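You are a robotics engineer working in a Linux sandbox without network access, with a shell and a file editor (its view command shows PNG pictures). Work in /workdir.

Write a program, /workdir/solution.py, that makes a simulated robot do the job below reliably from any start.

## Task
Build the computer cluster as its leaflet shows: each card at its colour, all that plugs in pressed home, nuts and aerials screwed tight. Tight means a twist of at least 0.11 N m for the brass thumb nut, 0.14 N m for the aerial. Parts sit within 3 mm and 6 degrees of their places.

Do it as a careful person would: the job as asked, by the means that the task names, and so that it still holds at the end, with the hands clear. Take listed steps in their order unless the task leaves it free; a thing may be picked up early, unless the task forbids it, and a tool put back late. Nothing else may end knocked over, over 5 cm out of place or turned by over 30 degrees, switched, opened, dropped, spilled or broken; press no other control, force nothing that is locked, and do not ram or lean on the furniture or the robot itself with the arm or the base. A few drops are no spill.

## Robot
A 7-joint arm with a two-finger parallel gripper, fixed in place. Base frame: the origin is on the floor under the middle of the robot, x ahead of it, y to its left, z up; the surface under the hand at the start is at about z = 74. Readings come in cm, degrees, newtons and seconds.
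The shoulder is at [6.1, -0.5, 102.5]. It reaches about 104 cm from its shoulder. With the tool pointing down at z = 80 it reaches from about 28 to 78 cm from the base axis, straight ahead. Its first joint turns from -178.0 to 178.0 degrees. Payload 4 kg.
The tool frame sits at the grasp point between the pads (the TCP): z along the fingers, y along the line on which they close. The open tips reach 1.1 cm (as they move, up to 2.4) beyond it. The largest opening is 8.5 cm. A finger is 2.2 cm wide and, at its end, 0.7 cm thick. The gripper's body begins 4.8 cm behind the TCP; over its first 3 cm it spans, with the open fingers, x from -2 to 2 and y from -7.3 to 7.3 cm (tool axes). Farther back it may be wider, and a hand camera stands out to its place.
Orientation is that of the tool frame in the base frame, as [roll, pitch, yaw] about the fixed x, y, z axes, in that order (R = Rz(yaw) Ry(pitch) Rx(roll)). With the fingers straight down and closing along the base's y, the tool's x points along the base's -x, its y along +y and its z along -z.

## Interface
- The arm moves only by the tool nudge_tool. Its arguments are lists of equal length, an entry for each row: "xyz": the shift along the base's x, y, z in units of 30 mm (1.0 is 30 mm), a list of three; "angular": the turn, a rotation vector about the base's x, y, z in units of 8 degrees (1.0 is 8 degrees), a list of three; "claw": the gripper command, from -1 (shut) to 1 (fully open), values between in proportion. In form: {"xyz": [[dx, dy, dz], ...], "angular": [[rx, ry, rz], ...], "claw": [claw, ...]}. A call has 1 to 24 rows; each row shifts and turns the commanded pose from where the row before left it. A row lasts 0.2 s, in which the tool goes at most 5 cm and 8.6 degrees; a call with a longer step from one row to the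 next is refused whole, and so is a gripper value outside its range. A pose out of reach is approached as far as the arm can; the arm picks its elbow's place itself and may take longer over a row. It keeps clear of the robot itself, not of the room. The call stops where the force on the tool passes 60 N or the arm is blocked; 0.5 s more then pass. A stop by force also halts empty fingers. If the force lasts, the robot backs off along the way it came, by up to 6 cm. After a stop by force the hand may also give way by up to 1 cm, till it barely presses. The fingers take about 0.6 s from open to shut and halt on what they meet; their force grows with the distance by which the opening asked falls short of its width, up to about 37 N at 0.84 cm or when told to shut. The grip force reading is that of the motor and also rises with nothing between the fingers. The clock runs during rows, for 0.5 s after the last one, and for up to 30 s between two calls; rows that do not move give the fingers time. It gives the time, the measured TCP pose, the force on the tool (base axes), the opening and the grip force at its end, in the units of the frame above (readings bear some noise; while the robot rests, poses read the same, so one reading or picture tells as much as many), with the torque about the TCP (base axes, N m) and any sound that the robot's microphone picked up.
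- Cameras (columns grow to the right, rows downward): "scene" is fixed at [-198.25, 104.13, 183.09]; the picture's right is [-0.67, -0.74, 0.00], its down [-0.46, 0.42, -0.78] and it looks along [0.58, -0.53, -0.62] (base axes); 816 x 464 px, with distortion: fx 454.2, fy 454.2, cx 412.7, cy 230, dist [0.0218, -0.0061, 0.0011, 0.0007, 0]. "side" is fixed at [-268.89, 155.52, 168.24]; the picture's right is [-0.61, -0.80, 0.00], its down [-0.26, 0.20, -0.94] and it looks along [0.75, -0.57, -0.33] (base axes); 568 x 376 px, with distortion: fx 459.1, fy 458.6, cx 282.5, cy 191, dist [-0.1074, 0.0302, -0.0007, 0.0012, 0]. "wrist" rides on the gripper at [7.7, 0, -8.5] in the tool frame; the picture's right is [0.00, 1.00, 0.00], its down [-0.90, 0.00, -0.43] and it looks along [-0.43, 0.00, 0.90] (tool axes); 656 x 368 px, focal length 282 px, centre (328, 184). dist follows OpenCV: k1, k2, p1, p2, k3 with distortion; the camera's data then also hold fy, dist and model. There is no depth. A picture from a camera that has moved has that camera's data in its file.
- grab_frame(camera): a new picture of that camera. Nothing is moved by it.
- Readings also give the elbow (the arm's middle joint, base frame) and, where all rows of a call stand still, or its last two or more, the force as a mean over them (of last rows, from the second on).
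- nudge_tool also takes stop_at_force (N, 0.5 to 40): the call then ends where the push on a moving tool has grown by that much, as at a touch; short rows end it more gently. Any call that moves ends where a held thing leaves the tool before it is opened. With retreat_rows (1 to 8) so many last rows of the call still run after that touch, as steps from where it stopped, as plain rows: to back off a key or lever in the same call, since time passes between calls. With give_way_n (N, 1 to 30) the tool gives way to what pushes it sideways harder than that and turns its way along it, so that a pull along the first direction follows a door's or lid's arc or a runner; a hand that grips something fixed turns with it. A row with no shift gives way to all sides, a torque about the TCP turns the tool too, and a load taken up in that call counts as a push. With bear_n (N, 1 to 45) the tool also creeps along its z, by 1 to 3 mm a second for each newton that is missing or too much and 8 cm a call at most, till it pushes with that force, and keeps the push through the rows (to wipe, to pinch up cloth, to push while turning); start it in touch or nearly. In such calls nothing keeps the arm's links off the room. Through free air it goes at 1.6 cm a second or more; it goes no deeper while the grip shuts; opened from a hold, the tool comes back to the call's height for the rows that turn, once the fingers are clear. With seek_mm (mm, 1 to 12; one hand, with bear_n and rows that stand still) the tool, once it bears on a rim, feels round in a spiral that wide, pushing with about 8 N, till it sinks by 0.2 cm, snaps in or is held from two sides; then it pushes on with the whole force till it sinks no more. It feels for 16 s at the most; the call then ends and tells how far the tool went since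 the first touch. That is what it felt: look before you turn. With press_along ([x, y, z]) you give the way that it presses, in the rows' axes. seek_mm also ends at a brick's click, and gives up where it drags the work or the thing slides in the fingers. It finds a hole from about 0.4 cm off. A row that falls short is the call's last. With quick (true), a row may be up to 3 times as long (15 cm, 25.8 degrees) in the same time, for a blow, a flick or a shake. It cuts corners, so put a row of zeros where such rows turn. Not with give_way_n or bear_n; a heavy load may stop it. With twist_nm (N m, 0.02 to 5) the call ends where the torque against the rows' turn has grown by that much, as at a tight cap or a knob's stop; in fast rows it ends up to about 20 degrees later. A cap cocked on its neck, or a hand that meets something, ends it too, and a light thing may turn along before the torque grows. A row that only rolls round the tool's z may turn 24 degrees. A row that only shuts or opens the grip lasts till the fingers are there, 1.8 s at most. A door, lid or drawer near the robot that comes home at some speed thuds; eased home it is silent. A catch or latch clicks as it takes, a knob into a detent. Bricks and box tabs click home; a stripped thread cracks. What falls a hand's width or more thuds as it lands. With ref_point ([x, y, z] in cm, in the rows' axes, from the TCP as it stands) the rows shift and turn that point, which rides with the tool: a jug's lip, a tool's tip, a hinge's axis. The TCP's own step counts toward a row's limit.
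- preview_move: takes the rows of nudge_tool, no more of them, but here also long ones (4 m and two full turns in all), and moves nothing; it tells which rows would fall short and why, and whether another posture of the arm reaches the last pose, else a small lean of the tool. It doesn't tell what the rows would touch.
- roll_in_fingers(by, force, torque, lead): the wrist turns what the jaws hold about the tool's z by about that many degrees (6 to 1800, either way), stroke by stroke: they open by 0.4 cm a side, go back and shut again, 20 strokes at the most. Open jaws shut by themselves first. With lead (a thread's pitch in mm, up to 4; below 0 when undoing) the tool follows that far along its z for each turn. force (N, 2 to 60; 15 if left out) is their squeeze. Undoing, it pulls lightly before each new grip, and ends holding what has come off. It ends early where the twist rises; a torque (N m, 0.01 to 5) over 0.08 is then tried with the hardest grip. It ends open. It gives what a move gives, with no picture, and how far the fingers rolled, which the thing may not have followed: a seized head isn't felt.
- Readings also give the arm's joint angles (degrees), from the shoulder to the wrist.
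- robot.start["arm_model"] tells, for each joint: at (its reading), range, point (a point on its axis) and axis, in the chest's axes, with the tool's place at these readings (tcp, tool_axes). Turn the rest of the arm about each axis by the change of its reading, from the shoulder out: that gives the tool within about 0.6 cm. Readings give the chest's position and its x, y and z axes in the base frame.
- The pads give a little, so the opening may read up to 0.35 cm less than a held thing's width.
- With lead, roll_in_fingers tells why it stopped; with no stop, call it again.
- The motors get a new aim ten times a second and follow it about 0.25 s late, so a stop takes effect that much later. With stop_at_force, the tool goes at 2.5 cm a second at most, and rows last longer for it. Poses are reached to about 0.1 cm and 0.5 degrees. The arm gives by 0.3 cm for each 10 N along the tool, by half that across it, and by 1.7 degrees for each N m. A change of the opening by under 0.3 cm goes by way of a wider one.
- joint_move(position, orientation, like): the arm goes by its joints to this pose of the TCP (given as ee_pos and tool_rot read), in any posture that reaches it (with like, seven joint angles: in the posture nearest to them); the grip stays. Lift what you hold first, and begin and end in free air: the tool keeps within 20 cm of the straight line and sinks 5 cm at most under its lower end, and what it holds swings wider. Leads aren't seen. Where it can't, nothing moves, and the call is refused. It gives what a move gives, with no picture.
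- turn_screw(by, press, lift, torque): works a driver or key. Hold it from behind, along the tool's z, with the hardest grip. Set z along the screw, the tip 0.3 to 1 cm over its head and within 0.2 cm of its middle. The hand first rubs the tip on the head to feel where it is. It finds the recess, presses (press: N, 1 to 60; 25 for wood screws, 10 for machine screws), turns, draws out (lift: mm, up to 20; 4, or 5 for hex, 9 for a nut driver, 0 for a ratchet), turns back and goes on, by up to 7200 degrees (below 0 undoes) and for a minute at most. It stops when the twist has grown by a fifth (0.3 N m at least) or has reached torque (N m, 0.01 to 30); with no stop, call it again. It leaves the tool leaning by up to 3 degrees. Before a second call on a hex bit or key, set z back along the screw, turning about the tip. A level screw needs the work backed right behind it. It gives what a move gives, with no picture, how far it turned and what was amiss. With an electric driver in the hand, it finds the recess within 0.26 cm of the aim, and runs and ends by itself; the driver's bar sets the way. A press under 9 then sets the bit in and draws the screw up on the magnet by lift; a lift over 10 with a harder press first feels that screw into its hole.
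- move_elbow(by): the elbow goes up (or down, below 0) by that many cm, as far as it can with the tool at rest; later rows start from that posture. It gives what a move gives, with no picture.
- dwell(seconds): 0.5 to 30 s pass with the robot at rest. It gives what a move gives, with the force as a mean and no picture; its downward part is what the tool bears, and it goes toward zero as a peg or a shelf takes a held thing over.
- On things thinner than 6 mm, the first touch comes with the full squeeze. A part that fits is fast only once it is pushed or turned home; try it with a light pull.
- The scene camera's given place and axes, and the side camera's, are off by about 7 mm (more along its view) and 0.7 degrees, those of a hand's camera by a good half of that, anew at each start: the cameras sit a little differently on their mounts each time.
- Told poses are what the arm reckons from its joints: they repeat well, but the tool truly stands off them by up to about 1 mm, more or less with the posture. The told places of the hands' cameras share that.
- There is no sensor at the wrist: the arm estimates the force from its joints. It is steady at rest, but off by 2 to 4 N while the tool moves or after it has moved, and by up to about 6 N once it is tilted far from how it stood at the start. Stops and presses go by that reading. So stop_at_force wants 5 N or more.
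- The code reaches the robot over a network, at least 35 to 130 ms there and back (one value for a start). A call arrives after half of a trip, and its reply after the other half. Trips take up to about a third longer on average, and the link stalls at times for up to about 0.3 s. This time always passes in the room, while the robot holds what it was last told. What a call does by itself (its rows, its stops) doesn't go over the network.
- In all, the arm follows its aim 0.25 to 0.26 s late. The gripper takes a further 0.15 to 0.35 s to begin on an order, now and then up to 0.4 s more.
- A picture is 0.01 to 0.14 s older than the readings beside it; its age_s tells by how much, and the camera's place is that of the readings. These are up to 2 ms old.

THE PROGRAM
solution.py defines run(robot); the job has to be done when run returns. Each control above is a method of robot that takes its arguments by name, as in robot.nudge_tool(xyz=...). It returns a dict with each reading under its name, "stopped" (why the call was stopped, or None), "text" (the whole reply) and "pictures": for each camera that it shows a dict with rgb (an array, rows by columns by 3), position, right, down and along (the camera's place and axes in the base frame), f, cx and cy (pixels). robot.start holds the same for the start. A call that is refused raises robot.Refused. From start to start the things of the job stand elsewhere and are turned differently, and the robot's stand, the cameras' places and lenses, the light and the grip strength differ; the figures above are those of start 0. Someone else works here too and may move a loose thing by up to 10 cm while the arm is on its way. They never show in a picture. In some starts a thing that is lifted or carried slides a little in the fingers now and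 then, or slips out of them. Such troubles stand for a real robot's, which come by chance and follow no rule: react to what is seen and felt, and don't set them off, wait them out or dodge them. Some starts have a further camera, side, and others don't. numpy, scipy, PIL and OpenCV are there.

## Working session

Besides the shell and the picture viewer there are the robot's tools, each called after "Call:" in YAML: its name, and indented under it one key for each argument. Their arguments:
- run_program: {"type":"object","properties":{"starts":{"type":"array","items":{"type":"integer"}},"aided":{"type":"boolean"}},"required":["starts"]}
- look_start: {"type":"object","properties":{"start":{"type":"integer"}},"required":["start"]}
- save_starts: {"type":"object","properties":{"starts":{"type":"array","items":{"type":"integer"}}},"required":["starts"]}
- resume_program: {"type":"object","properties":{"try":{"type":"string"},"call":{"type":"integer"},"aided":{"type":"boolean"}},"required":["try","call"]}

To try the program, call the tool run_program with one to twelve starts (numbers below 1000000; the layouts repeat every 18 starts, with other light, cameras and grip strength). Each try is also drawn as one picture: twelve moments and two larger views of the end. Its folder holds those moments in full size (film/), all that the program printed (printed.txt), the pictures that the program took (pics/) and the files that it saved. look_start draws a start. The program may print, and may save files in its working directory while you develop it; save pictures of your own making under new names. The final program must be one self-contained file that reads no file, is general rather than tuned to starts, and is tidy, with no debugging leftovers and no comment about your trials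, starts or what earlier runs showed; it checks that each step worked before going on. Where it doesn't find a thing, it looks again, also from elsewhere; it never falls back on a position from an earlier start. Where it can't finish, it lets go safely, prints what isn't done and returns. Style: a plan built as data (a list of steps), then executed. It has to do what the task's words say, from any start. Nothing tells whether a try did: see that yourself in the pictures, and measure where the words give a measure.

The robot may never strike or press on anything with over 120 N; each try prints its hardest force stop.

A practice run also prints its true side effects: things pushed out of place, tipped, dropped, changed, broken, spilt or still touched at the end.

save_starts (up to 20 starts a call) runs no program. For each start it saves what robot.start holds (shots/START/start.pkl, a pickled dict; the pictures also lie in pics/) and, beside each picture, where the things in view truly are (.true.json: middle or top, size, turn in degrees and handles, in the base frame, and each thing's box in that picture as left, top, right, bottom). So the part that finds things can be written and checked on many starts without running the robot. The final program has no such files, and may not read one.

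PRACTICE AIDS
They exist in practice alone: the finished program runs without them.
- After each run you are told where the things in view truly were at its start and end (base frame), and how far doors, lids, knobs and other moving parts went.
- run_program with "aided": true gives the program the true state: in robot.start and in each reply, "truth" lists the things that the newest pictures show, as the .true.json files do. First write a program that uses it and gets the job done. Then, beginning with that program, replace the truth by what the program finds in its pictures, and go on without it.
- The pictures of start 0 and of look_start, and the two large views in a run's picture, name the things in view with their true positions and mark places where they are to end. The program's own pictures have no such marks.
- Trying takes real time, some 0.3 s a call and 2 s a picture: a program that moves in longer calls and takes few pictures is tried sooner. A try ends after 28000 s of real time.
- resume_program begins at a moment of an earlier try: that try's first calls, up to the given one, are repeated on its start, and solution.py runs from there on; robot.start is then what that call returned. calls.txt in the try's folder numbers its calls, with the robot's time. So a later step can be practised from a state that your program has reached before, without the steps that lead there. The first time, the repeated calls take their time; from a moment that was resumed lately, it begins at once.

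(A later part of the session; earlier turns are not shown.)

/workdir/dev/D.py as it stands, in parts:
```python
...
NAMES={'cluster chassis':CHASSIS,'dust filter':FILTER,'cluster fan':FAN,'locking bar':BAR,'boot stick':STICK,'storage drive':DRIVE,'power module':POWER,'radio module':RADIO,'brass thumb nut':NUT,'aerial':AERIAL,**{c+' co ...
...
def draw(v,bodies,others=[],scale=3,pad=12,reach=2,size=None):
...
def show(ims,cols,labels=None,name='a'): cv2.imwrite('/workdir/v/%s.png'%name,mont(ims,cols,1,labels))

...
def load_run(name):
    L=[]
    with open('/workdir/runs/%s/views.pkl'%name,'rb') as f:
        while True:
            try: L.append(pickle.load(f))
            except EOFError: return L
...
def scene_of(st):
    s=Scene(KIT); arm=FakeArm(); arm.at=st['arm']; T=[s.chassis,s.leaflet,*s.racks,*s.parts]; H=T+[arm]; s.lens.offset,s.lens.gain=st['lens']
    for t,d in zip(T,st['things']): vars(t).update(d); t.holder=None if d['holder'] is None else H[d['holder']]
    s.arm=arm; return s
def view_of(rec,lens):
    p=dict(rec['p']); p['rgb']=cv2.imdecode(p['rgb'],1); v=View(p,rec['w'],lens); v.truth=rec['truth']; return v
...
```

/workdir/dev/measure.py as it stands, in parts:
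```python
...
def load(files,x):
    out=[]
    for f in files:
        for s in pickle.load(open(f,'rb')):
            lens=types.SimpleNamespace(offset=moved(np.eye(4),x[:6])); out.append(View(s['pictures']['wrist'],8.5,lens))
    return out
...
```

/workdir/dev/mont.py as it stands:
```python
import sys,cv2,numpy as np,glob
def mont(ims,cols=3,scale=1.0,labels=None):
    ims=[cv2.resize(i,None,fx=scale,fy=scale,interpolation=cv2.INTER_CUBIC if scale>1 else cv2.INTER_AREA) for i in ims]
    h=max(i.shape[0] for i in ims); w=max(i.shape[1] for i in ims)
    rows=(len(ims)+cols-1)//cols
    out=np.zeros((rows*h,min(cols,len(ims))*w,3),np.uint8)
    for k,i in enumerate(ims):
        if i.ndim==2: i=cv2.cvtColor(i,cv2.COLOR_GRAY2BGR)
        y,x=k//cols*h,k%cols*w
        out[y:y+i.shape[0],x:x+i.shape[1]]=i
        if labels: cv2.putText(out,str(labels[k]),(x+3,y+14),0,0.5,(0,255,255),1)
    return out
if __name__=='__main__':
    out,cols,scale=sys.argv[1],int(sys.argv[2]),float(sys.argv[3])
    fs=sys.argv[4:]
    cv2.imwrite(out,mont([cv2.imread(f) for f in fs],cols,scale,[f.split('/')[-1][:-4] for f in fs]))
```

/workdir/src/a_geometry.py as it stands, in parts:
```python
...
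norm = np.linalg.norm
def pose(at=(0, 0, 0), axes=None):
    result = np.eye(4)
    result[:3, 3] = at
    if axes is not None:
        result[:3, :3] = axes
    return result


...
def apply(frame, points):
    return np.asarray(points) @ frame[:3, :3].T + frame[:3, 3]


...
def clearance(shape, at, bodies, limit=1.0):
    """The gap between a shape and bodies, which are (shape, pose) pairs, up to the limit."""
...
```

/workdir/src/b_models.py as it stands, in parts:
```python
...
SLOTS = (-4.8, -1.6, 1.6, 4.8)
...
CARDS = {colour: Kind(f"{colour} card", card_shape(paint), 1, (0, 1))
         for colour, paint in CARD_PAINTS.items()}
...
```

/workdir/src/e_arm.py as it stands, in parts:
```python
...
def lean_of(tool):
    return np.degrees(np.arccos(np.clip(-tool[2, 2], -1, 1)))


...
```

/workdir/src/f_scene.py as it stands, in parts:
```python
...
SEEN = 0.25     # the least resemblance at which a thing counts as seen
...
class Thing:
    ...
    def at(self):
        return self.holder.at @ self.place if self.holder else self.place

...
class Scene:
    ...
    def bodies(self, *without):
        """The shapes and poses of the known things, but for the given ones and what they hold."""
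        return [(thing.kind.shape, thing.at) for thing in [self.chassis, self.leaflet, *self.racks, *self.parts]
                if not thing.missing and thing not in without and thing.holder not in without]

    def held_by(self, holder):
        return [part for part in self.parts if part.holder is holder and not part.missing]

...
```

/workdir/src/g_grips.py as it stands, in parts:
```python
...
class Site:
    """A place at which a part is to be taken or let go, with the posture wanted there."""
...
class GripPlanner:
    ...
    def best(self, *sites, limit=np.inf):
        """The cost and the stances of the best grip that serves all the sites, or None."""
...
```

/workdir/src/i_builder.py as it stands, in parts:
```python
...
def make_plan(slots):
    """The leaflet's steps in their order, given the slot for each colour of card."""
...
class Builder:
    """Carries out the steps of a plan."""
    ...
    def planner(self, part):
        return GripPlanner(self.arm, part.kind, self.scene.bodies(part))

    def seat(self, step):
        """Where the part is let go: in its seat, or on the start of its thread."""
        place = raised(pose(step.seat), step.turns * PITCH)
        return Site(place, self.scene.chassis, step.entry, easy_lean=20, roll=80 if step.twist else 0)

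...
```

View /workdir/v/a.png

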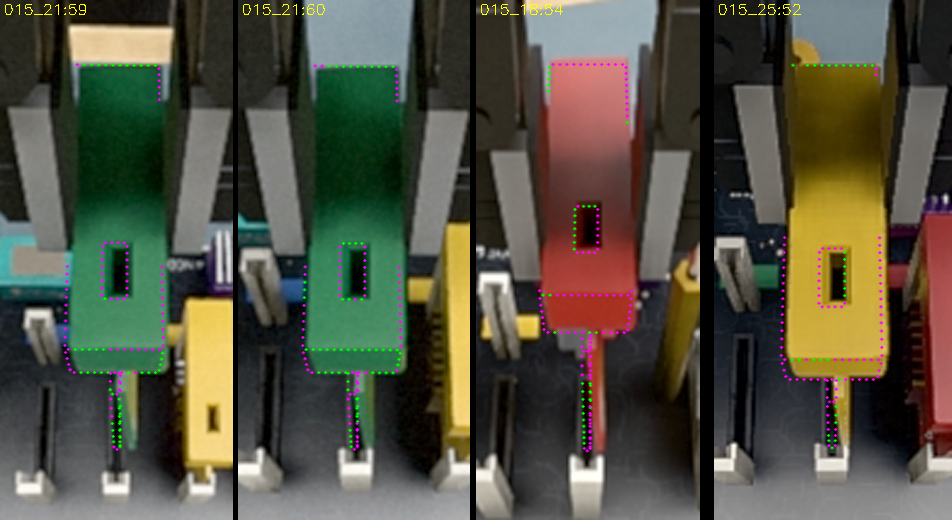

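```bash
cd /workdir/dev && cat >> D.py <<'E'
class FakeRobot:
    class Refused(Exception): pass
    def __init__(s,n): s.start=pickle.load(open('/workdir/shots/%d/start.pkl'%(n%18),'rb'))
PLAN=make_plan(dict(zip(CARDS, SLOTS)))
def builder_of(st,n=0):
    b=Builder(FakeRobot(n),PLAN); s=b.scene; b.arm.at=st['arm']; T=[s.chassis,s.leaflet,*s.racks,*s.parts]; H=T+[b.arm]; s.lens.offset,s.lens.gain=st['lens']; s.clear_spots=st.get('clear')
    for t,d in zip(T,st['things']): vars(t).update(d); t.holder=None if d['holder'] is None else H[d['holder']]
    return b
def state_of(run,n): return pickle.load(open('/workdir/runs/%s/state%d.pkl'%(run.replace('_','_start'),n),'rb'))
E
cat > u7.py <<'E'
from D import *
for run,n,pi in (('015_18',12,11),('015_21',13,12),('015_25',13,12),('015_18',18,17),('015_23',18,17),('015_28',11,10),('015_29',11,10)):
    b=builder_of(state_of(run,n)); step=PLAN[pi]
    part=min((p for p in b.scene.parts if p.kind is step.kind and p.holder is not b.scene.chassis),key=lambda p:p.missing)
    pl=b.planner(part); t=time.time()
    print(run,part.kind.name,part.middle,part.at[2,:3],'start',bool(pl.best(Site(part.at))),'goal',bool(pl.best(b.seat(step))),'both',bool(pl.best(Site(part.at),b.seat(step))),round(time.time()-t,1))
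    print('   near',[(t.kind.name,round(clearance(part.kind.shape,part.at,[(t.kind.shape,t.at)],3),2)) for t in [b.scene.chassis,*b.scene.racks,*b.scene.parts] if t is not part and not t.missing and clearance(part.kind.shape,part.at,[(t.kind.shape,t.at)],3)<3])
E
python u7.py; for s in 28 29; do grep -h "locking bar" ../runs/015_start$s/log.txt | cut -c1-200 | head -4; done;  grep -h "thumb nut" ../runs/015_start21/log.txt | grep inspect | cut -c1-200
```

```text
015_18 thumb nut [25.66  35.752 74.568] [ 0.14  -0.005  0.99 ] start False goal True both False 7.6
   near [('thumb nut', np.float64(-0.62))]
015_21 thumb nut [35.982 34.222 74.64 ] [0. 0. 1.] start False goal True both False 11.6
   near [('thumb nut', np.float64(-0.64))]
015_25 thumb nut [40.425 25.717 74.638] [-0. -0.  1.] start False goal True both False 9.4
   near [('thumb nut', np.float64(-0.64))]
015_18 aerial [55.121 13.706 74.526] [ 0.707  0.707 -0.039] start True goal True both False 1.5
   near [('module rack', np.float64(0.13))]
015_23 aerial [50.185 53.257 74.782] [0.705 0.708 0.037] start True goal True both False 0.8
   near [('chassis', np.float64(0.08)), ('card rack', np.float64(-0.06))]
015_28 locking bar [10.077 52.01  74.36 ] [-0.  0.  1.] start False goal True both False 2.9
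   near [('stick rack', np.float64(0.59)), ('boot stick', np.float64(2.41)), ('boot stick', np.float64(1.41))]
015_29 locking bar [ 6.029 61.803 74.364] [0. 0. 1.] start False goal True both False 3.0
   near [('stick rack', np.float64(2.2))]
  50 p13 c29 spot locking bar 0.68 at [ 9.62 53.   74.39] [0. 0. 1.] d [0. 0. 0.] [0. 0. 0.] ERR [-0.38  1.1  -0.01] yaw0 tilt0/0
 516 p67 c277 === STEP 10 locking bar real 732 cpu 55 mem 253
 523 p69 c281 inspect locking bar 0.69 at [10.13 52.03 74.37] [-0.  0.  1.] d [ 0.   -0.   -0.01] [-0. -0.  0.] ERR [ 0.13  0.13 -0.03] yaw-0 tilt0/0 [0.59 0.53 0.69 0.61]
 523 p69 c281 SETBACK locking bar no grip was found for it
  48 p13 c30 spot locking bar 0.62 at [ 6.09 61.84 74.39] [ 0. -0.  1.] d [0. 0. 0.] [0. 0. 0.] ERR [ 0.09  0.04 -0.01] yaw0 tilt0/0
 420 p59 c240 === STEP 10 locking bar real 617 cpu 49 mem 255
 429 p61 c245 inspect locking bar 0.67 at [ 6.02 61.81 74.37] [0. 0. 1.] d [-0.   -0.   -0.01] [0. 0. 0.] ERR [ 0.02  0.01 -0.03] yaw0 tilt0/0 [0.67 0.64 0.67 0.64]
 429 p61 c245 SETBACK locking bar no grip was found for it
 608 p73 c316 inspect thumb nut 0.60 at [35.85 34.2  74.64] [0. 0. 1.] d [-0. -0. -0.] [ 0.  -0.   0.1]  [0.55 0.54 0.6  0.53]
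 641 p75 c320 inspect thumb nut 0.65 at [37.77 27.16 74.64] [ 0. -0.  1.] d [-0.  0. -0.] [-0.  -0.  -0.1]  [0.6  0.49 0.65 0.58]
 679 p83 c346 inspect thumb nut 0.03 at [34.96 51.87 85.56] [-0. -0.  1.] d [-0.2   0.06  0.  ] [ 0.  -0.  -0.2]  [0.03 0.03]
 690 p88 c356 inspect thumb nut 0.74 at [35.94 34.26 74.64] [ 0. -0.  1.] d [ 0.  0. -0.] [-0.  -0.  -5.1]  [0.74 0.64 0.73 0.63]
 723 p90 c360 inspect thumb nut 0.54 at [35.94 34.23 74.64] [ 0. -0.  1.] d [-0.    0.02 -0.  ] [-0.  -0.  -4.8]  [0.54 0.48 0.49 0.43]
 757 p92 c364 inspect thumb nut 0.61 at [35.82 34.19 74.64] [0. 0. 1.] d [ 0.02 -0.   -0.  ] [ 0. -0.  0.]  [0.47 0.23 0.61 0.31]
 791 p94 c368 inspect thumb nut 0.79 at [35.98 34.22 74.64] [0. 0. 1.] d [-0.01  0.   -0.  ] [ 0.  -0.  -4.2]  [0.79 0.71 0.78 0.71]
```

```bash
cd /workdir && grep -hE "seek (thumb|aerial)" runs/013*/log.txt | cut -c1-170; echo; for s in 23 31; do awk '/=== STEP 17 /,/=== STEP 19 /' runs/015_start$s/log.txt | grep -E "STEP|plan|gripped|held|before|seek|confirm|SETB|  !|follow aer" | cut -c1-170 | head -22; done; echo; grep -hE " seek " runs/015*/log.txt runs/014*/log.txt | grep -vE "thumb|aerial|bar|fan|filter" | awk '{k=$5; if($6=="card")k="card"; s=($0~/snap/)?"snap":"none"; t=($0~/it sank/)?"sank":"other"; c[k" "s" "t]++} END{for(k in c)print k,c[k]}' | sort
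```

```text
 584 p73 c272 seek thumb nut [-0.14 -0.48 -0.19]  None [-0.14, -0.5, -0.11] F [-2.9, 4.1, 5.8] w 2.13 j7 53.70 
 611 p75 c281 seek thumb nut [-0.21 -0.11 -0.28]  None [-0.13, -0.14, -0.1] F [-2.0, 1.1, 7.0] w 2.06 j7 59.60 
 827 p81 c312 seek thumb nut [-0.16 -0.04 -0.14] it sank and bears again, or is held from t None [-0.13, -0.13, -0.04] F [-3.6, -0.9, 0.0] w 2.13 j7 86.40 
1181 p101 c410 seek aerial [-0.2   0.04 -0.06]  None [-0.04, 0.04, -0.01] F [1.9, 0.2, 5.5] w 1.01 j7 80.20 
1314 p105 c433 seek aerial [-0.12  0.03 -0.01] it sank and bears again, or is held from t None [-0.13, -0.13, 0.0] F [0.4, 1.6, -0.5] w 1.01 j7 59.60 

1248 p253 c720 === STEP 17 aerial real 1834 cpu 107 mem 261
1248 p253 c720 plan aerial cost 0.62 w1.2 grip [0.  0.  5.7] lean7 roll-23 open3.0 c0.05 | lean7 roll77 open3.0 c0.13 True
1251 p254 c722 follow aerial 0.52 d [-0.    0.01 -0.  ] [ 0.1 -0.9  0.1] ERR [ 0.06  0.03 -0.05] yaw0 tilt1/0
1251 p254 c722 follow aerial 0.46 d [-0.07  0.    0.  ] [-0.2 -0.3  0. ] ERR [ 0.09  0.01 -0.05] yaw-60 tilt1/0
1257 p254 c725 gripped aerial 1.22 0.99
1265 p255 c729 held aerial 0.40 d [-0.45  0.04  0.45] [0.3 0.3 0. ] ERR [-22.97  36.26  13.58] yaw75 tilt1/0 0.24
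1270 p256 c732 held aerial 0.50 d [-0.09  0.04  0.22] [0.2 0.7 0. ] ERR [ 0.19 -0.23 -0.82] yaw-60 tilt1/1 0.50
1271 p256 c733 before aerial [-0.03  0.06  1.54] ERR [ 0.04 -0.13 -0.54] yaw-60 tilt0/1
1273 p256 c734 seek aerial [-0.03  0.08  0.09]  None None F [0.9, -1.7, 3.6] w 0.99 j7 69.90 ERR [ 0.05 -0.11 -0.59] yaw-60 tilt0/1
1278 p257 c739 confirm aerial 0.02 d [-0.   -0.   -0.12] [ 0.5 -0.1 -0. ] ERR [-23.26  36.59   2.61] yaw75 tilt0/0
1284 p259 c743 confirm aerial 0.04 d [-0.   -0.01 -0.27] [ 0.5 -0.1  0. ] 
1284 p259 c743 SETBACK aerial it is not in its place
1290 p261 c748 SETBACK aerial no grip was found for it
1326 p263 c752 SETBACK aerial no grip was found for it
1326 p263 c752 === STEP 18 aerial real 2037 cpu 214 mem 261
1363 p265 c756 SETBACK aerial no grip was found for it
1400 p267 c760 SETBACK aerial no grip was found for it
1437 p269 c764 SETBACK aerial no grip was found for it
1143 p100 c449 === STEP 17 aerial real 2019 cpu 81 mem 271
1143 p100 c449 plan aerial cost 0.41 w1.2 grip [0.  0.  5.7] lean0 roll-31 open3.0 c0.01 | lean0 roll80 open3.0 c0.00 True
1147 p101 c451 follow aerial 0.68 d [0.02 0.01 0.  ] [ 0.1 -0.1 -0.1] 
1147 p101 c451 follow aerial 0.76 d [ 0.01  0.02 -0.  ] [ 0.  -0.1 -0. ] 
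1153 p101 c454 gripped aerial 1.22 0.99
1160 p102 c458 held aerial 0.61 d [ 0.56 -0.03 -0.7 ] [-0.3  0.8 -0. ]  0.36
1166 p103 c460 held aerial 0.41 d [ 0.89  0.04 -1.68] [ 0.4 -9.2  0. ]  0.39
1168 p103 c461 before aerial [-0.09  0.01  1.51] 
1169 p103 c462   ! nudge_tool None stopped in row 5: the force on the tool changed by as much as was asked; the commanded pose now lies on the row's line, as far along as
1169 p103 c462 seek aerial [-0.09  0.01  1.37] stopped in row 5: the force on the tool changed by as much a None None F [2.2, -1.7, 1.1] w 0.99 j7 72.30 
1178 p103 c463 seek aerial [-0.24  0.3   0.69] it sank and bears again, or is held from t None [-0.13, 0.25, -0.64] F [1.0, -2.2, 1.4] w 0.99 j7 72.10 
1179 p103 c464 SETBACK aerial it did not go in
1182 p104 c468 held aerial 0.48 d [-0.35  0.03  0.66] [-0.3 -0.1 -0. ]  0.46
1186 p105 c470 held aerial 0.57 d [-0.45  0.    1.1 ] [-0.4  2.1  0. ]  0.46
1188 p105 c471 before aerial [0.07 0.01 1.56] 
1190 p105 c472   ! nudge_tool None stopped in row 5: the force on the tool changed by as much as was asked; the commanded pose now lies on the row's line, as far along as
1190 p105 c472 seek aerial [0.07 0.05 1.27] stopped in row 5: the force on the tool changed by as much a None None F [2.2, -2.3, 3.3] w 0.99 j7 72.20 
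1198 p105 c473 seek aerial [-0.43  0.23  0.64] it sank and bears again, or is held from t None [-0.57, 0.17, -0.64] F [2.9, -1.8, 2.5] w 0.99 j7 70.90 
1199 p105 c474 SETBACK aerial it did not go in
1202 p106 c478 held aerial 0.56 d [-0.19 -0.02  0.4 ] [-0.  -0.8 -0. ]  0.47
1206 p107 c480 held aerial 0.39 d [ 0.76  0.03 -1.59] [ 0.3 -8.6  0. ]  0.40
1208 p107 c481 before aerial [-0.04 -0.02  1.45] 

boot none other 1
boot none sank 3
boot snap sank 16
card none other 11
card none sank 4
card snap sank 20
drive snap sank 14
power none other 13
power none sank 2
power snap sank 14
radio none other 9
radio snap sank 16
```

```bash
cd /workdir && grep -E " seek " runs/015*/log.txt | grep -vE "thumb|aerial|bar|fan|filter" | grep -v snap | sed 's/runs.015_start//; s/.log.txt//; s/it sank and bears again, or is held from t/SANK/' | cut -c1-170; echo; grep -E " seek (fan|dust)" runs/015*/log.txt | sed 's/runs.015_start//; s/.log.txt//; s/it sank and bears again, or is held from t/SANK/' | cut -c1-150; for s in 23 31; do awk '/=== STEP 0 /,/SETBACK/' runs/015_start$s/log.txt | head -7| cut -c1-190; done
```

```text
18: 424 p54 c205 seek red card [0.2  0.1  3.91]  None [0.09, -0.08, -0.07] F [0.3, 0.1, 7.8] w 1.60 j7 -15.70 ERR [-0.23 -0.04 -0.32] yaw-0 tilt1/2
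18: 569 p83 c288 seek yellow card [-0.2   1.39  3.01] SANK None [-0.56, 0.64, -2.38] F [-1.5, -0.8, 2.8] w 1.60 j7 -33.50 ERR [ 0.12  0.22 -0.24] yaw0 tilt5/3
18: 585 p85 c297 seek yellow card [ 0.06  0.04 -0.09]  None None F [1.0, -1.2, 2.1] w 1.60 j7 -41.20 ERR [-0.1   0.09 -0.11] yaw0 tilt0/1
18: 956 p114 c401 seek boot stick [ 0.09  0.01 -6.51]  None None F [-1.5, -2.0, 1.0] w 0.79 j7 -19.80 ERR [-0.18 -0.03 -0.32] yaw0 tilt0/2
21: 120 p18 c47 seek power module [0.01 0.1  0.12] SANK None [0.03, 0.2, -0.36] F [-1.5, -2.6, 4.8] w 2.60 j7 69.50 ERR [-0.01  0.01 -0.12] yaw1 tilt3/8
21: 380 p48 c194 seek red card [0.02 0.02 4.24]  None [0.0, -0.1, -0.04] F [-0.1, 2.0, 7.1] w 1.59 j7 -8.30 ERR [-0.21 -0.19  0.24] yaw0 tilt1/5
21: 407 p50 c204 seek red card [ 0.4 -0.2  4.2]  None [0.13, -0.43, -0.07] F [4.3, 6.5, 7.8] w 1.59 j7 -6.60 ERR [ 0.02 -0.23  0.19] yaw-0 tilt2/4
21: 472 p56 c231 seek yellow card [ 0.09 -0.02  0.38]  None [0.01, 0.07, -0.23] F [-0.4, -4.7, 9.5] w 1.59 j7 -11.30 ERR [ 0.01 -0.14  0.09] yaw-0 tilt0/0
21: 514 p60 c256 seek green card [-0.12  0.59 -0.23] SANK None [-0.06, 0.29, -4.45] F [-1.0, -3.1, 3.0] w 1.59 j7 -4.80 ERR [ 0.1  -0.16 -0.01] yaw0 tilt1/3
21: 906 p105 c417 seek boot stick [ 0.46 -0.27 -0.49] SANK None [0.53, -0.5, -0.8] F [-1.1, -3.2, 4.0] w 0.80 j7 1.90 ERR [-0.   -0.13 -0.05] yaw0 tilt2/2
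23: 142 p21 c62 seek power module [0.03 0.1  0.19] stopped in row 8: the force on the tool changed by as much a None None F [-1.5, 1.2, 0.0] w 5.19 j7 -108.50 ERR [ 0.01 
25: 375 p52 c213 seek yellow card [-0.17  0.51 -0.15] SANK None [-0.1, 0.23, -4.4] F [-1.2, 1.0, 1.2] w 1.59 j7 0.50 ERR [0.14 0.03 0.01] yaw-0 tilt1/3
25: 462 p60 c259 seek blue card [0.02 0.03 4.01]  None [0.01, -0.08, -0.25] F [-2.7, 0.2, 4.3] w 1.59 j7 6.50 ERR [-0.24 -0.09 -0.01] yaw0 tilt0/4
25: 488 p62 c268 seek blue card [0.41 0.31 4.04]  None [0.53, 0.19, 0.0] F [-4.6, 2.7, 4.0] w 1.59 j7 8.40 ERR [-0.12  0.05 -0.19] yaw0 tilt1/1
25: 801 p95 c387 seek boot stick [ 0.57 -0.15 -0.48] SANK None [0.42, -0.23, -0.66] F [-1.9, -1.5, 0.9] w 0.81 j7 -2.40 ERR [ 0.07  0.09 -0.04] yaw-0 tilt1/1
28: 404 p54 c212 seek red card [ 0.11 -0.06  0.41]  None [-0.06, -0.07, -0.25] F [1.4, 0.5, 7.1] w 1.59 j7 -7.80 ERR [0.14 0.03 0.11] yaw0 tilt1/1
29: 404 p58 c229 seek blue card [-0.12  0.66 -0.07] SANK None [0.15, 0.38, -4.42] F [-0.2, 0.2, 0.6] w 1.60 j7 7.50 ERR [ 0.06 -0.09  0.03] yaw0 tilt2/3
29:1029 p138 c472 seek boot stick [-0.37  0.5  -1.24] SANK None [-0.3, 0.41, -0.76] F [-3.2, -1.0, 1.9] w 0.81 j7 -10.50 ERR [ 0.02 -0.09  0.  ] yaw0 tilt1/1
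31: 469 p61 c245 seek blue card [0.06 0.15 3.9 ]  None [-0.09, 0.01, -0.27] F [1.0, 2.0, 8.6] w 1.61 j7 8.20 ERR [-0.23 -0.3  -0.08] yaw1 tilt1/4
31: 497 p63 c255 seek blue card [0.52 0.23 3.95]  None [0.57, 0.06, -0.02] F [-2.1, 1.5, 6.2] w 1.61 j7 12.00 ERR [-0.09 -0.13 -0.23] yaw-1 tilt1/1
31: 526 p65 c264 seek blue card [-0.04 -0.11  0.15]  None [-0.21, -0.16, -0.23] F [5.2, -5.6, 10.0] w 1.61 j7 6.00 ERR [-0.05 -0.14 -0.23] yaw0 tilt1/1

18: 245 p34 c109 seek dust filter [-0.    0.02  0.06]  None None F [1.4, -0.7, 6.2] w 0.79 j7 -30.60 ERR [-0.03  0.11 -0.01] yaw0 tilt0/0
18: 291 p40 c138 seek fan [-0.04 -0.04  1.19] stopped in row 7: the force on the tool changed by as much a None None F [-1.1, -1.0, 2.2] w 2.00 j7 -28
18: 294 p40 c139 seek fan [-0.02 -0.1   0.18] SANK None [0.04, -0.06, -1.09] F [-2.8, 0.6, 0.9] w 2.00 j7 -28.20 ERR [-0.1  -0.    0.04] yaw-0 tilt1/0
21: 204 p28 c98 seek dust filter [ 0.01 -0.02 -0.06]  None None F [-0.7, -0.6, 2.7] w 0.80 j7 -21.70 ERR [-0.02 -0.05 -0.05] yaw0 tilt0/0
21: 259 p34 c128 seek fan [ 0.18  0.12 -0.05]  None None F [1.4, 2.3, 2.4] w 2.00 j7 -8.90 ERR [ 0.11  0.12 -0.06] yaw-0 tilt0/0
23: 379 p74 c197 seek dust filter [-0.07  0.01  0.05]  None None F [-1.4, 0.6, 2.2] w 0.80 j7 3.30 ERR [-0.04  0.06 -0.06] yaw0 tilt0/0
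23: 432 p80 c225 seek fan [-0.   -0.04 -0.14]  None None F [1.7, -0.7, 0.5] w 2.00 j7 103.00 ERR [-0.01 -0.07 -0.37] yaw0 tilt0/2
25: 185 p28 c94 seek dust filter [ 0.09 -0.06 -0.11]  None None F [0.0, -0.4, 0.9] w 0.81 j7 -20.40 ERR [ 0.03  0.13 -0.13] yaw0 tilt0/1
25: 230 p34 c123 seek fan [ 0.03 -0.12  1.87] stopped in row 4: the force on the tool changed by as much a None None F [-2.2, -0.1, 0.8] w 6.00 j7 -10
25: 233 p34 c124 seek fan [ 0.03 -0.19  0.77] SANK None [-0.01, -0.11, -1.1] F [-2.9, 1.0, 0.7] w 6.00 j7 -107.80 ERR [ 0.11 -0.17  0.71] yaw0 tilt0/3
28: 230 p36 c117 seek dust filter [ 0.04 -0.01  0.  ]  None None F [0.9, -0.7, 1.8] w 0.81 j7 -15.60 ERR [ 0.16  0.07 -0.02] yaw-0 tilt0/0
28: 285 p42 c146 seek fan [-0.08 -0.01  1.12] stopped in row 8: the force on the tool changed by as much a None None F [1.6, -0.5, 0.4] w 5.99 j7 66.2
28: 288 p42 c147 seek fan [-0.1  -0.11  0.03] SANK None [-0.05, -0.11, -1.08] F [1.7, 0.3, 1.6] w 5.99 j7 66.30 ERR [-0.06  0.04 -0.04] yaw-0 tilt0/0
29: 170 p28 c87 seek dust filter [ 0.01 -0.03 -0.06]  None None F [-1.1, -1.9, 2.1] w 0.81 j7 -13.20 ERR [-0.08 -0.05 -0.17] yaw-0 tilt0/1
29: 213 p34 c116 seek fan [0.35 0.29 0.36]  None None F [1.7, 1.1, 4.9] w 2.00 j7 -9.80 ERR [0.2  0.08 0.12] yaw0 tilt1/4
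31: 202 p31 c101 seek dust filter [ 0.07  0.05 -0.01]  None None F [0.2, -1.4, 5.7] w 0.81 j7 -14.30 ERR [ 0.04 -0.05 -0.02] yaw-0 tilt0/0
31: 249 p37 c129 seek fan [ 0.15  0.1  -0.02]  None None F [4.7, -1.1, 3.8] w 2.00 j7 -6.90 ERR [ 0.21  0.03 -0.04] yaw0 tilt0/1
  56 p13 c31 === STEP 0 power module real 106 cpu 23 mem 251
  56 p13 c31 reach [0. 0. 0. 0. 0. 0.]
  56 p13 c31 === STEP 0 power module real 112 cpu 25 mem 251
  86 p15 c35 inspect power module 0.42 at [71.11 15.9  75.65] [0.04 0.09 0.99] d [-0.58 -0.02 -0.02] [0.4 5.8 8.2] ERR [-0.19 -0.   -0.05] yaw0 tilt6/0 [0.4  0.42 0.37 0.34]
  86 p15 c35 plan power module cost 2.18 w2.5 grip [0.   0.   1.67] lean6 roll-80 open3.7 c0.47 | lean0 roll-83 open3.0 c1.01 True
  94 p16 c37 follow power module 0.37 d [0.04 0.11 0.  ] [-0.  -0.   1.4] ERR [-0.16  0.11 -0.05] yaw2 tilt6/0
 101 p16 c40 gripped power module 2.54 0.00
  50 p13 c30 === STEP 0 power module real 101 cpu 24 mem 255
  50 p13 c30 reach [0. 0. 0. 0. 0. 0.]
  50 p13 c30 === STEP 0 power module real 101 cpu 24 mem 255
  77 p15 c34 inspect power module 0.49 at [69.11  8.1  75.68] [ 0. -0.  1.] d [0.06 0.19 0.  ] [-0.   0.   0.2] ERR [-0.09 -0.1  -0.02] yaw-0 tilt0/0 [0.49 0.43 0.43 0.42]
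  77 p15 c34 plan power module cost 1.78 w2.5 grip [0.   0.   1.67] lean0 roll71 open4.3 c0.07 | lean0 roll86 open3.0 c1.01 True
  82 p16 c36 follow power module 0.61 d [-0.01  0.01  0.  ] [ 0.  -0.  -0.4] ERR [-0.1  -0.09 -0.02] yaw-0 tilt0/0
  91 p16 c40 gripped power module 2.54 0.00
```

```bash
cd /workdir && for s in 23 31; do awk '/gripped power module 2.54 0.00/,/=== STEP 1 /' runs/015_start$s/log.txt | grep -v pocket| head -12| cut -c1-190; done; grep -E "held boot" runs/015*/log.txt | sed 's/runs.015_start//; s/.log.txt//' | cut -c1-140 | awk 'NR%3==0'; awk '/=== STEP 3 /,/=== STEP 4 /' runs/015_start25/log.txt | cut -c1-190 | grep -v "follow ch"
```

```text
 101 p16 c40 gripped power module 2.54 0.00
 110 p18 c47 inspect power module 0.38 at [64.51 14.99 75.27] [0. 1. 0.] d [-0. -0. -0.] [ 0. -0.  0.] ERR [ 0.01  0.09 -0.03] yaw1 tilt90/90 [0.   0.01 0.38 0.33]
 110 p18 c47 SETBACK power module the fingers did not close on it as they should
 110 p18 c47 plan power module cost 3.83 w5.1 grip [0.   0.   1.68] lean15 roll17 open6.9 c0.51 | lean37 roll-126 open6.9 c1.35 False
 118 p19 c50 follow power module 0.35 d [0.05 0.04 0.  ] [-0.  0. -0.] ERR [ 0.06  0.13 -0.03] yaw1 tilt90/90
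 126 p19 c53 gripped power module 5.10 5.19
 134 p20 c57 held power module 0.53 d [-0.27  0.08  0.31] [ 0.4 -2.8  1.1] ERR [-0.12  0.02 -0.34] yaw-0 tilt40/38 0.47
 139 p21 c60 held power module 0.49 d [-0.1  -0.02  0.17] [-0.3  1.3 -0.2] ERR [ 0.03 -0.05  0.  ] yaw-0 tilt37/38 0.47
 140 p21 c61 before power module [-0.02  0.03  1.7 ] ERR [-0.04  0.01  0.21] yaw0 tilt38/38
 142 p21 c62   ! nudge_tool None stopped in row 8: the force on the tool changed by as much as was asked; the commanded pose now lies on the row's line, as far along as the tool got [46.11, 
 142 p21 c62 seek power module [0.03 0.1  0.19] stopped in row 8: the force on the tool changed by as much a None None F [-1.5, 1.2, 0.0] w 5.19 j7 -108.50 ERR [ 0.01 -0.01  0.2 ] yaw0 tilt3
 144 p21 c63   ! nudge_tool thud None [46.05, 10.36, 77.32] [-1.5, 0.9, -0.8] 7.00
  91 p16 c40 gripped power module 2.54 0.00
 100 p18 c47 inspect power module 0.39 at [66.15  2.97 75.67] [ 0. -0.  1.] d [ 0.34 -0.07 -0.  ] [ 0.  -0.   9.7] ERR [-0.15 -0.13 -0.03] yaw-1 tilt0/0 [0.   0.   0.39 0.31]
 100 p18 c47 SETBACK power module the fingers did not close on it as they should
 100 p18 c47 plan power module cost 1.79 w2.5 grip [0.   0.   1.67] lean0 roll74 open4.3 c0.07 | lean0 roll86 open3.0 c1.01 True
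 106 p19 c49 follow power module 0.58 d [-0.04 -0.26 -0.  ] [0. 0. 1.] ERR [-0.19 -0.39 -0.03] yaw0 tilt0/0
 114 p19 c52 gripped power module 2.54 2.60
 120 p20 c56 held power module 0.60 d [ 0.33 -0.02  0.34] [-0.3  2.2 -0.1] ERR [ 0.04 -0.09 -0.29] yaw0 tilt2/1 0.41
 120 p20 c56 follow chassis 0.80 d [-0.02  0.03 -0.  ] [0. 0. 0.] ERR [-0.08 -0.06  0.02] yaw-0 tilt0/0
 124 p21 c58 held power module 0.59 d [-0.13 -0.01  0.03] [-0.5 -2.   0.3] ERR [ 0.02 -0.17 -0.32] yaw0 tilt2/2 0.57
 124 p21 c58 follow chassis 0.74 d [0.06 0.01 0.01] [ 0.  0. -0.] ERR [-0.02 -0.05  0.03] yaw-0 tilt0/0
 125 p21 c59 before power module [-0.01 -0.01  1.41] ERR [ 0.1  -0.06 -0.32] yaw1 tilt0/1
 131 p21 c60 seek power module [ 0.03  0.05 -0.26] it sank and bears again, or is held from t snap [0.12, -0.04, -0.59] F [2.1, -1.8, 2.0] w 2.60 j7 78.00 ERR [ 0.09 -0.02 -0.29] yaw0 tilt1/
21: 838 p96 c377 held boot stick 0.40 d [-0.12 -0.02  0.35] [-0.2  3.9 -0.1] ERR [-0.21 -0.24 -0.33] yaw-0 tilt4/1 0.39
21: 871 p101 c397 held boot stick 0.36 d [0.33 0.09 1.35] [ 1.3 -1.9  0.1] ERR [ 0.3   0.1  -1.46] yaw-0 tilt2/0 0.27
23:1145 p239 c659 held boot stick 0.41 d [-0.09  0.01  0.07] [ 0.  -1.2  0.1] ERR [-0.03  0.1  -0.14] yaw-0 tilt1/0 0.37
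23:1176 p244 c679 held boot stick 0.26 d [-0.21  0.01  0.11] [ 0.  -0.7  0.1] ERR [-0.35 -0.29 -0.64] yaw-0 tilt1/9 0.14
23:1234 p251 c711 held boot stick 0.31 d [ 0.18  0.   -0.03] [-0.   3.4  0. ] ERR [0.16 0.22 0.05] yaw0 tilt3/1 0.26
25: 749 p91 c366 held boot stick 0.47 d [-0.11  0.    0.01] [ 0.  -1.9  0. ] ERR [ 0.08  0.06 -0.05] yaw0 tilt2/0 0.36
28:1060 p87 c377 held boot stick 0.46 d [-0.11  0.    0.18] [ 0.  -0.1  0. ] ERR [-0.04 -0.02 -0.17] yaw-0 tilt0/0 0.42
28:1094 p92 c396 held boot stick 0.37 d [-0.06  0.01  0.57] [ 0.  10.2  0. ] ERR [-0.18 -0.2  -0.62] yaw-1 tilt10/0 0.33
29: 960 p129 c434 held boot stick 0.35 d [-0.17 -0.01  0.1 ] [-0.1 -2.1 -0.1] ERR [ 0.01 -0.11 -0.1 ] yaw-0 tilt2/0 0.28
29: 991 p134 c453 held boot stick 0.41 d [-0.23 -0.    0.28] [-0.  -0.7  0. ] ERR [-0.1  -0.23 -0.32] yaw-0 tilt1/0 0.35
31:1035 p86 c387 held boot stick 0.40 d [ 0.12  0.   -0.11] [0.  0.6 0. ] ERR [0.02 0.01 0.01] yaw-0 tilt0/0 0.41
31:1068 p91 c407 held boot stick 0.33 d [-0.01 -0.01  0.36] [-0.   9.3 -0. ] ERR [-0.23 -0.31 -0.38] yaw0 tilt9/0 0.28
31:1128 p98 c441 held boot stick 0.39 d [-0.22  0.02  0.29] [0.1 1.  0.1] ERR [-0.27 -0.21 -0.29] yaw-1 tilt1/0 0.37
 198 p29 c104 === STEP 3 fan real 277 cpu 37 mem 258
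 204 p31 c109 inspect fan 0.51 at [51.94 59.48 76.97] [ 0. -0.  1.] d [ 0. -0.  0.] [-0. -0. -0.] ERR [ 0.04  0.18 -0.03] yaw-0 tilt0/0 [0.51 0.44 0.51 0.44]
 204 p31 c109 plan fan cost 2.38 w5.9 grip [ 0.31 -0.    3.48] lean15 roll-17 open7.7 c0.19 | lean15 roll-110 open7.7 c0.73 True
 209 p32 c111 follow fan 0.51 d [-0.   -0.02 -0.  ] [-0.   0.   0.5] ERR [ 0.04  0.16 -0.03] yaw0 tilt0/0
 215 p32 c114 gripped fan 5.90 6.00
 222 p33 c118 held fan 0.53 d [ 0.11  0.02 -0.67] [ 0.3 -3.5  0.1] ERR [ 0.13 -0.16  0.75] yaw-0 tilt4/0 0.19
 227 p34 c121 held fan 0.39 d [ 0.85  0.01 -0.66] [0.1 0.7 0.4] ERR [ 0.54 -0.55  1.64] yaw-0 tilt1/3 0.36
 228 p34 c122 before fan [0.07 0.01 2.25] ERR [ 0.16 -0.16  0.68] yaw-0 tilt0/3
 230 p34 c123   ! nudge_tool None stopped in row 4: the force on the tool changed by as much as was asked; the commanded pose now lies on the row's line, as far along as the tool got [37.87,
 230 p34 c123 seek fan [ 0.03 -0.12  1.87] stopped in row 4: the force on the tool changed by as much a None None F [-2.2, -0.1, 0.8] w 6.00 j7 -107.50 ERR [ 0.12 -0.18  0.7 ] yaw-0 tilt0/3
 233 p34 c124 seek fan [ 0.03 -0.19  0.77] it sank and bears again, or is held from t None [-0.01, -0.11, -1.1] F [-2.9, 1.0, 0.7] w 6.00 j7 -107.80 ERR [ 0.11 -0.17  0.71] yaw0 tilt0/3
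 237 p35 c129 confirm fan 0.73 d [ 0.    0.01 -0.03] [-0.1 -0.3 -0.1] ERR [-0.03  0.17 -0.09] yaw-0 tilt0/0
 245 p35 c133   ! nudge_tool None stopped in row 14: the force on the tool changed by as much as was asked; the commanded pose now lies on the row's line, as far along as the tool got [38.06
 245 p35 c133 pressed fan 0.02 None [-1.0, -0.3, 0.9]
 246 p35 c134 === STEP 4 drive real 322 cpu 39 mem 258
```

```bash
cd /workdir/dev
cat > held_data.py <<'E'
from D import *
out=[]
for d in sorted(glob.glob('/workdir/runs/%s_start*'%sys.argv[1])):
    r=os.path.basename(d); L=load_run(r); first=None
    for p,rec in enumerate(L):
        if not rec['state']: continue
        s=scene_of(rec['state']); h=s.held_by(s.arm)
        if not h: first=None; continue
        part=h[0]; k=s.parts.index(part)
        if first is None or first[0]!=k: first=(k,part.place.copy(),p)
        part.place=first[1]
        T=[t for t in rec['truth'] or [] if NAMES.get(t['name']) is part.kind and norm(part.middle-t['centre'])<3]
        out.append(dict(run=r,p=p,rec=rec,k=k,place=first[1],first=first[2],t=T[0] if T else None))
pickle.dump(out,open('/workdir/data/held%s.pkl'%sys.argv[1],'wb')); print(len(out))
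E
python held_data.py 015; cat > u7.py <<'E'
from D import *
H=pickle.load(open('/workdir/data/held015.pkl','rb')); allr={}
for h in H:
    s=scene_of(h['rec']['state']); part=s.parts[h['k']]; part.place=h['place']; t=h['t']
    if t:
        d=(t['centre']-part.middle)@s.arm.at[:3,:3]; tilt=np.degrees(np.arccos(min(1,part.at[2,2])))
        if norm(d)>0.3 or abs(tilt-t['tilt'])>2.6: print(h['run'][9:],h['p'],h['first'],part.kind.name,d.round(2),'tilt %.0f/%d'%(tilt,t['tilt']),'mid',apply(part.place,part.kind.shape.middle).round(1),'lean %.0f'%lean_of(s.arm.at))
        else: allr.setdefault(part.kind.name.split()[-1],[]).append(d)
for k,v in allr.items(): print(k,len(v),np.mean(v,0),np.std(v,0))
E
python u7.py
```

```text
255
18 53 53 red card [ 0.15  0.06 -0.36] tilt 0/2 mid [-1.   0.   5.6] lean 0
18 54 53 red card [ 0.12 -0.01 -0.37] tilt 0/2 mid [-1.   0.   5.6] lean 0
18 55 53 red card [ 0.14  0.11 -0.44] tilt 0/1 mid [-1.   0.   5.6] lean 0
18 80 78 yellow card [-0.24  0.01 -0.13] tilt 0/3 mid [-0.4  0.   5.2] lean 7
18 82 78 yellow card [-0.26  0.08 -0.1 ] tilt 0/3 mid [-0.4  0.   5.2] lean 7
18 84 78 yellow card [-0.27  0.09 -0.1 ] tilt 6/2 mid [-0.4  0.   5.2] lean 13
18 85 78 yellow card [-0.28  0.09 -0.11] tilt 3/2 mid [-0.4  0.   5.2] lean 10
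18 91 91 blue card [-0.53  0.03  0.5 ] tilt 0/5 mid [-0.4  0.   6. ] lean 7
18 92 91 blue card [-0.53  0.13  0.48] tilt 3/1 mid [-0.4  0.   6. ] lean 11
21 17 17 power module [ 0.47 -0.01 -0.07] tilt 0/1 mid [ 0.  -0.   2.3] lean 0
21 18 17 power module [ 0.39 -0.05  0.01] tilt 6/6 mid [ 0.  -0.   2.3] lean 6
21 47 47 red card [0.2  0.01 0.34] tilt 0/4 mid [-1.4  0.   5.1] lean 7
21 48 47 red card [ 0.29 -0.    0.32] tilt 0/4 mid [-1.4  0.   5.1] lean 7
21 49 47 red card [ 0.27 -0.02  0.27] tilt 0/4 mid [-1.4  0.   5.1] lean 7
21 50 47 red card [ 0.23 -0.03  0.29] tilt 0/4 mid [-1.4  0.   5.1] lean 7
21 51 47 red card [ 0.3  -0.03  0.28] tilt 0/6 mid [-1.4  0.   5.1] lean 7
21 52 47 red card [0.38 0.02 0.25] tilt 5/1 mid [-1.4  0.   5.1] lean 2
23 117 117 yellow card [-0.12 -0.05  0.07] tilt 0/3 mid [0.  0.  5.7] lean 0
23 118 117 yellow card [-0.07 -0.12  0.07] tilt 0/3 mid [0.  0.  5.7] lean 0
23 125 125 blue card [-0.1  -0.01  0.07] tilt 0/3 mid [0.  0.  5.6] lean 0
23 126 125 blue card [-0.07 -0.14 -0.02] tilt 0/3 mid [0.  0.  5.6] lean 0
25 61 59 blue card [0.31 0.13 0.01] tilt 0/4 mid [-0.5  0.   6. ] lean 7
25 62 59 blue card [0.21 0.04 0.01] tilt 0/4 mid [-0.5  0.   6. ] lean 7
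28 50 49 drive [-0.04 -0.01  0.49] tilt 0/0 mid [-0.   0.   4.8] lean 0
28 57 57 yellow card [-0.09 -0.13 -0.02] tilt 0/3 mid [-0.8  0.   5.5] lean 15
28 58 57 yellow card [-0.11 -0.16 -0.02] tilt 0/3 mid [-0.8  0.   5.5] lean 15
29 33 33 fan [ 0.36 -0.08  0.02] tilt 0/0 mid [-1.  -0.   3.7] lean 0
29 34 33 fan [ 0.32  0.03 -0.05] tilt 0/0 mid [-1.  -0.   3.7] lean 0
29 49 49 yellow card [-0.01 -0.14  0.  ] tilt 0/3 mid [0.  0.  5.7] lean 0
31 20 20 power module [0.36 0.01 0.04] tilt 0/1 mid [0.1 0.  2.4] lean 0
31 21 20 power module [0.34 0.08 0.04] tilt 2/2 mid [0.1 0.  2.4] lean 2
31 62 60 blue card [ 0.38  0.02 -0.06] tilt 0/3 mid [-0.4  0.   6. ] lean 7
31 63 60 blue card [ 0.46 -0.04 -0.05] tilt 0/4 mid [-0.4  0.   6. ] lean 7
module 24 [-0.015 -0.01  -0.007] [0.083 0.03  0.096]
filter 14 [-0.041 -0.013  0.004] [0.071 0.062 0.046]
fan 12 [-0.094 -0.004  0.014] [0.111 0.056 0.036]
drive 27 [ 0.002 -0.018 -0.008] [0.108 0.078 0.053]
card 49 [ 0.011 -0.079  0.012] [0.111 0.099 0.081]
bar 10 [-0.062 -0.022 -0.001] [0.098 0.035 0.046]
stick 40 [-0.018  0.005 -0.024] [0.091 0.063 0.045]
nut 6 [-0.074  0.028 -0.069] [0.17  0.016 0.025]
aerial 1 [-0.207  0.018 -0.107] [0. 0. 0.]
```

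```bash
cd /workdir/dev && cat > ovt.py <<'E'
from D import *
# usage: ovt.py cols run:pics:partindex ... overlay at the true centre
ims=[];lab=[];C={}
cols=int(sys.argv[1])
for a in sys.argv[2:]:
    f=a.split(':'); r=f[0].replace('_','_start')
    if r not in C: C[r]=load_run(r)
    for p in f[1].split(','):
        rec=C[r][int(p)]; s=scene_of(rec['state']); v=view_of(rec,s.lens); part=s.parts[int(f[2])]
        T=[t for t in rec['truth'] or [] if NAMES.get(t['name']) is part.kind and norm(part.middle-t['centre'])<3]
        at=pose(T[0]['centre']-part.middle)@part.at if T else part.at
        ims.append(draw(v,[(part.kind.shape,at)],s.bodies(part),pad=14,size=(1300//cols,400))); lab.append(f[0]+':'+p+('' if T else ' nt'))
show(ims,cols,lab)
E
rm -f ../v/a.png; python ovt.py 5 015_31:19,20:0 015_21:16:0 015_29:32,33:3 015_25:33:3 015_23:137:11 015_31:102:17 015_21:100:14 015_31:90:14
```

```text
(no output)
```

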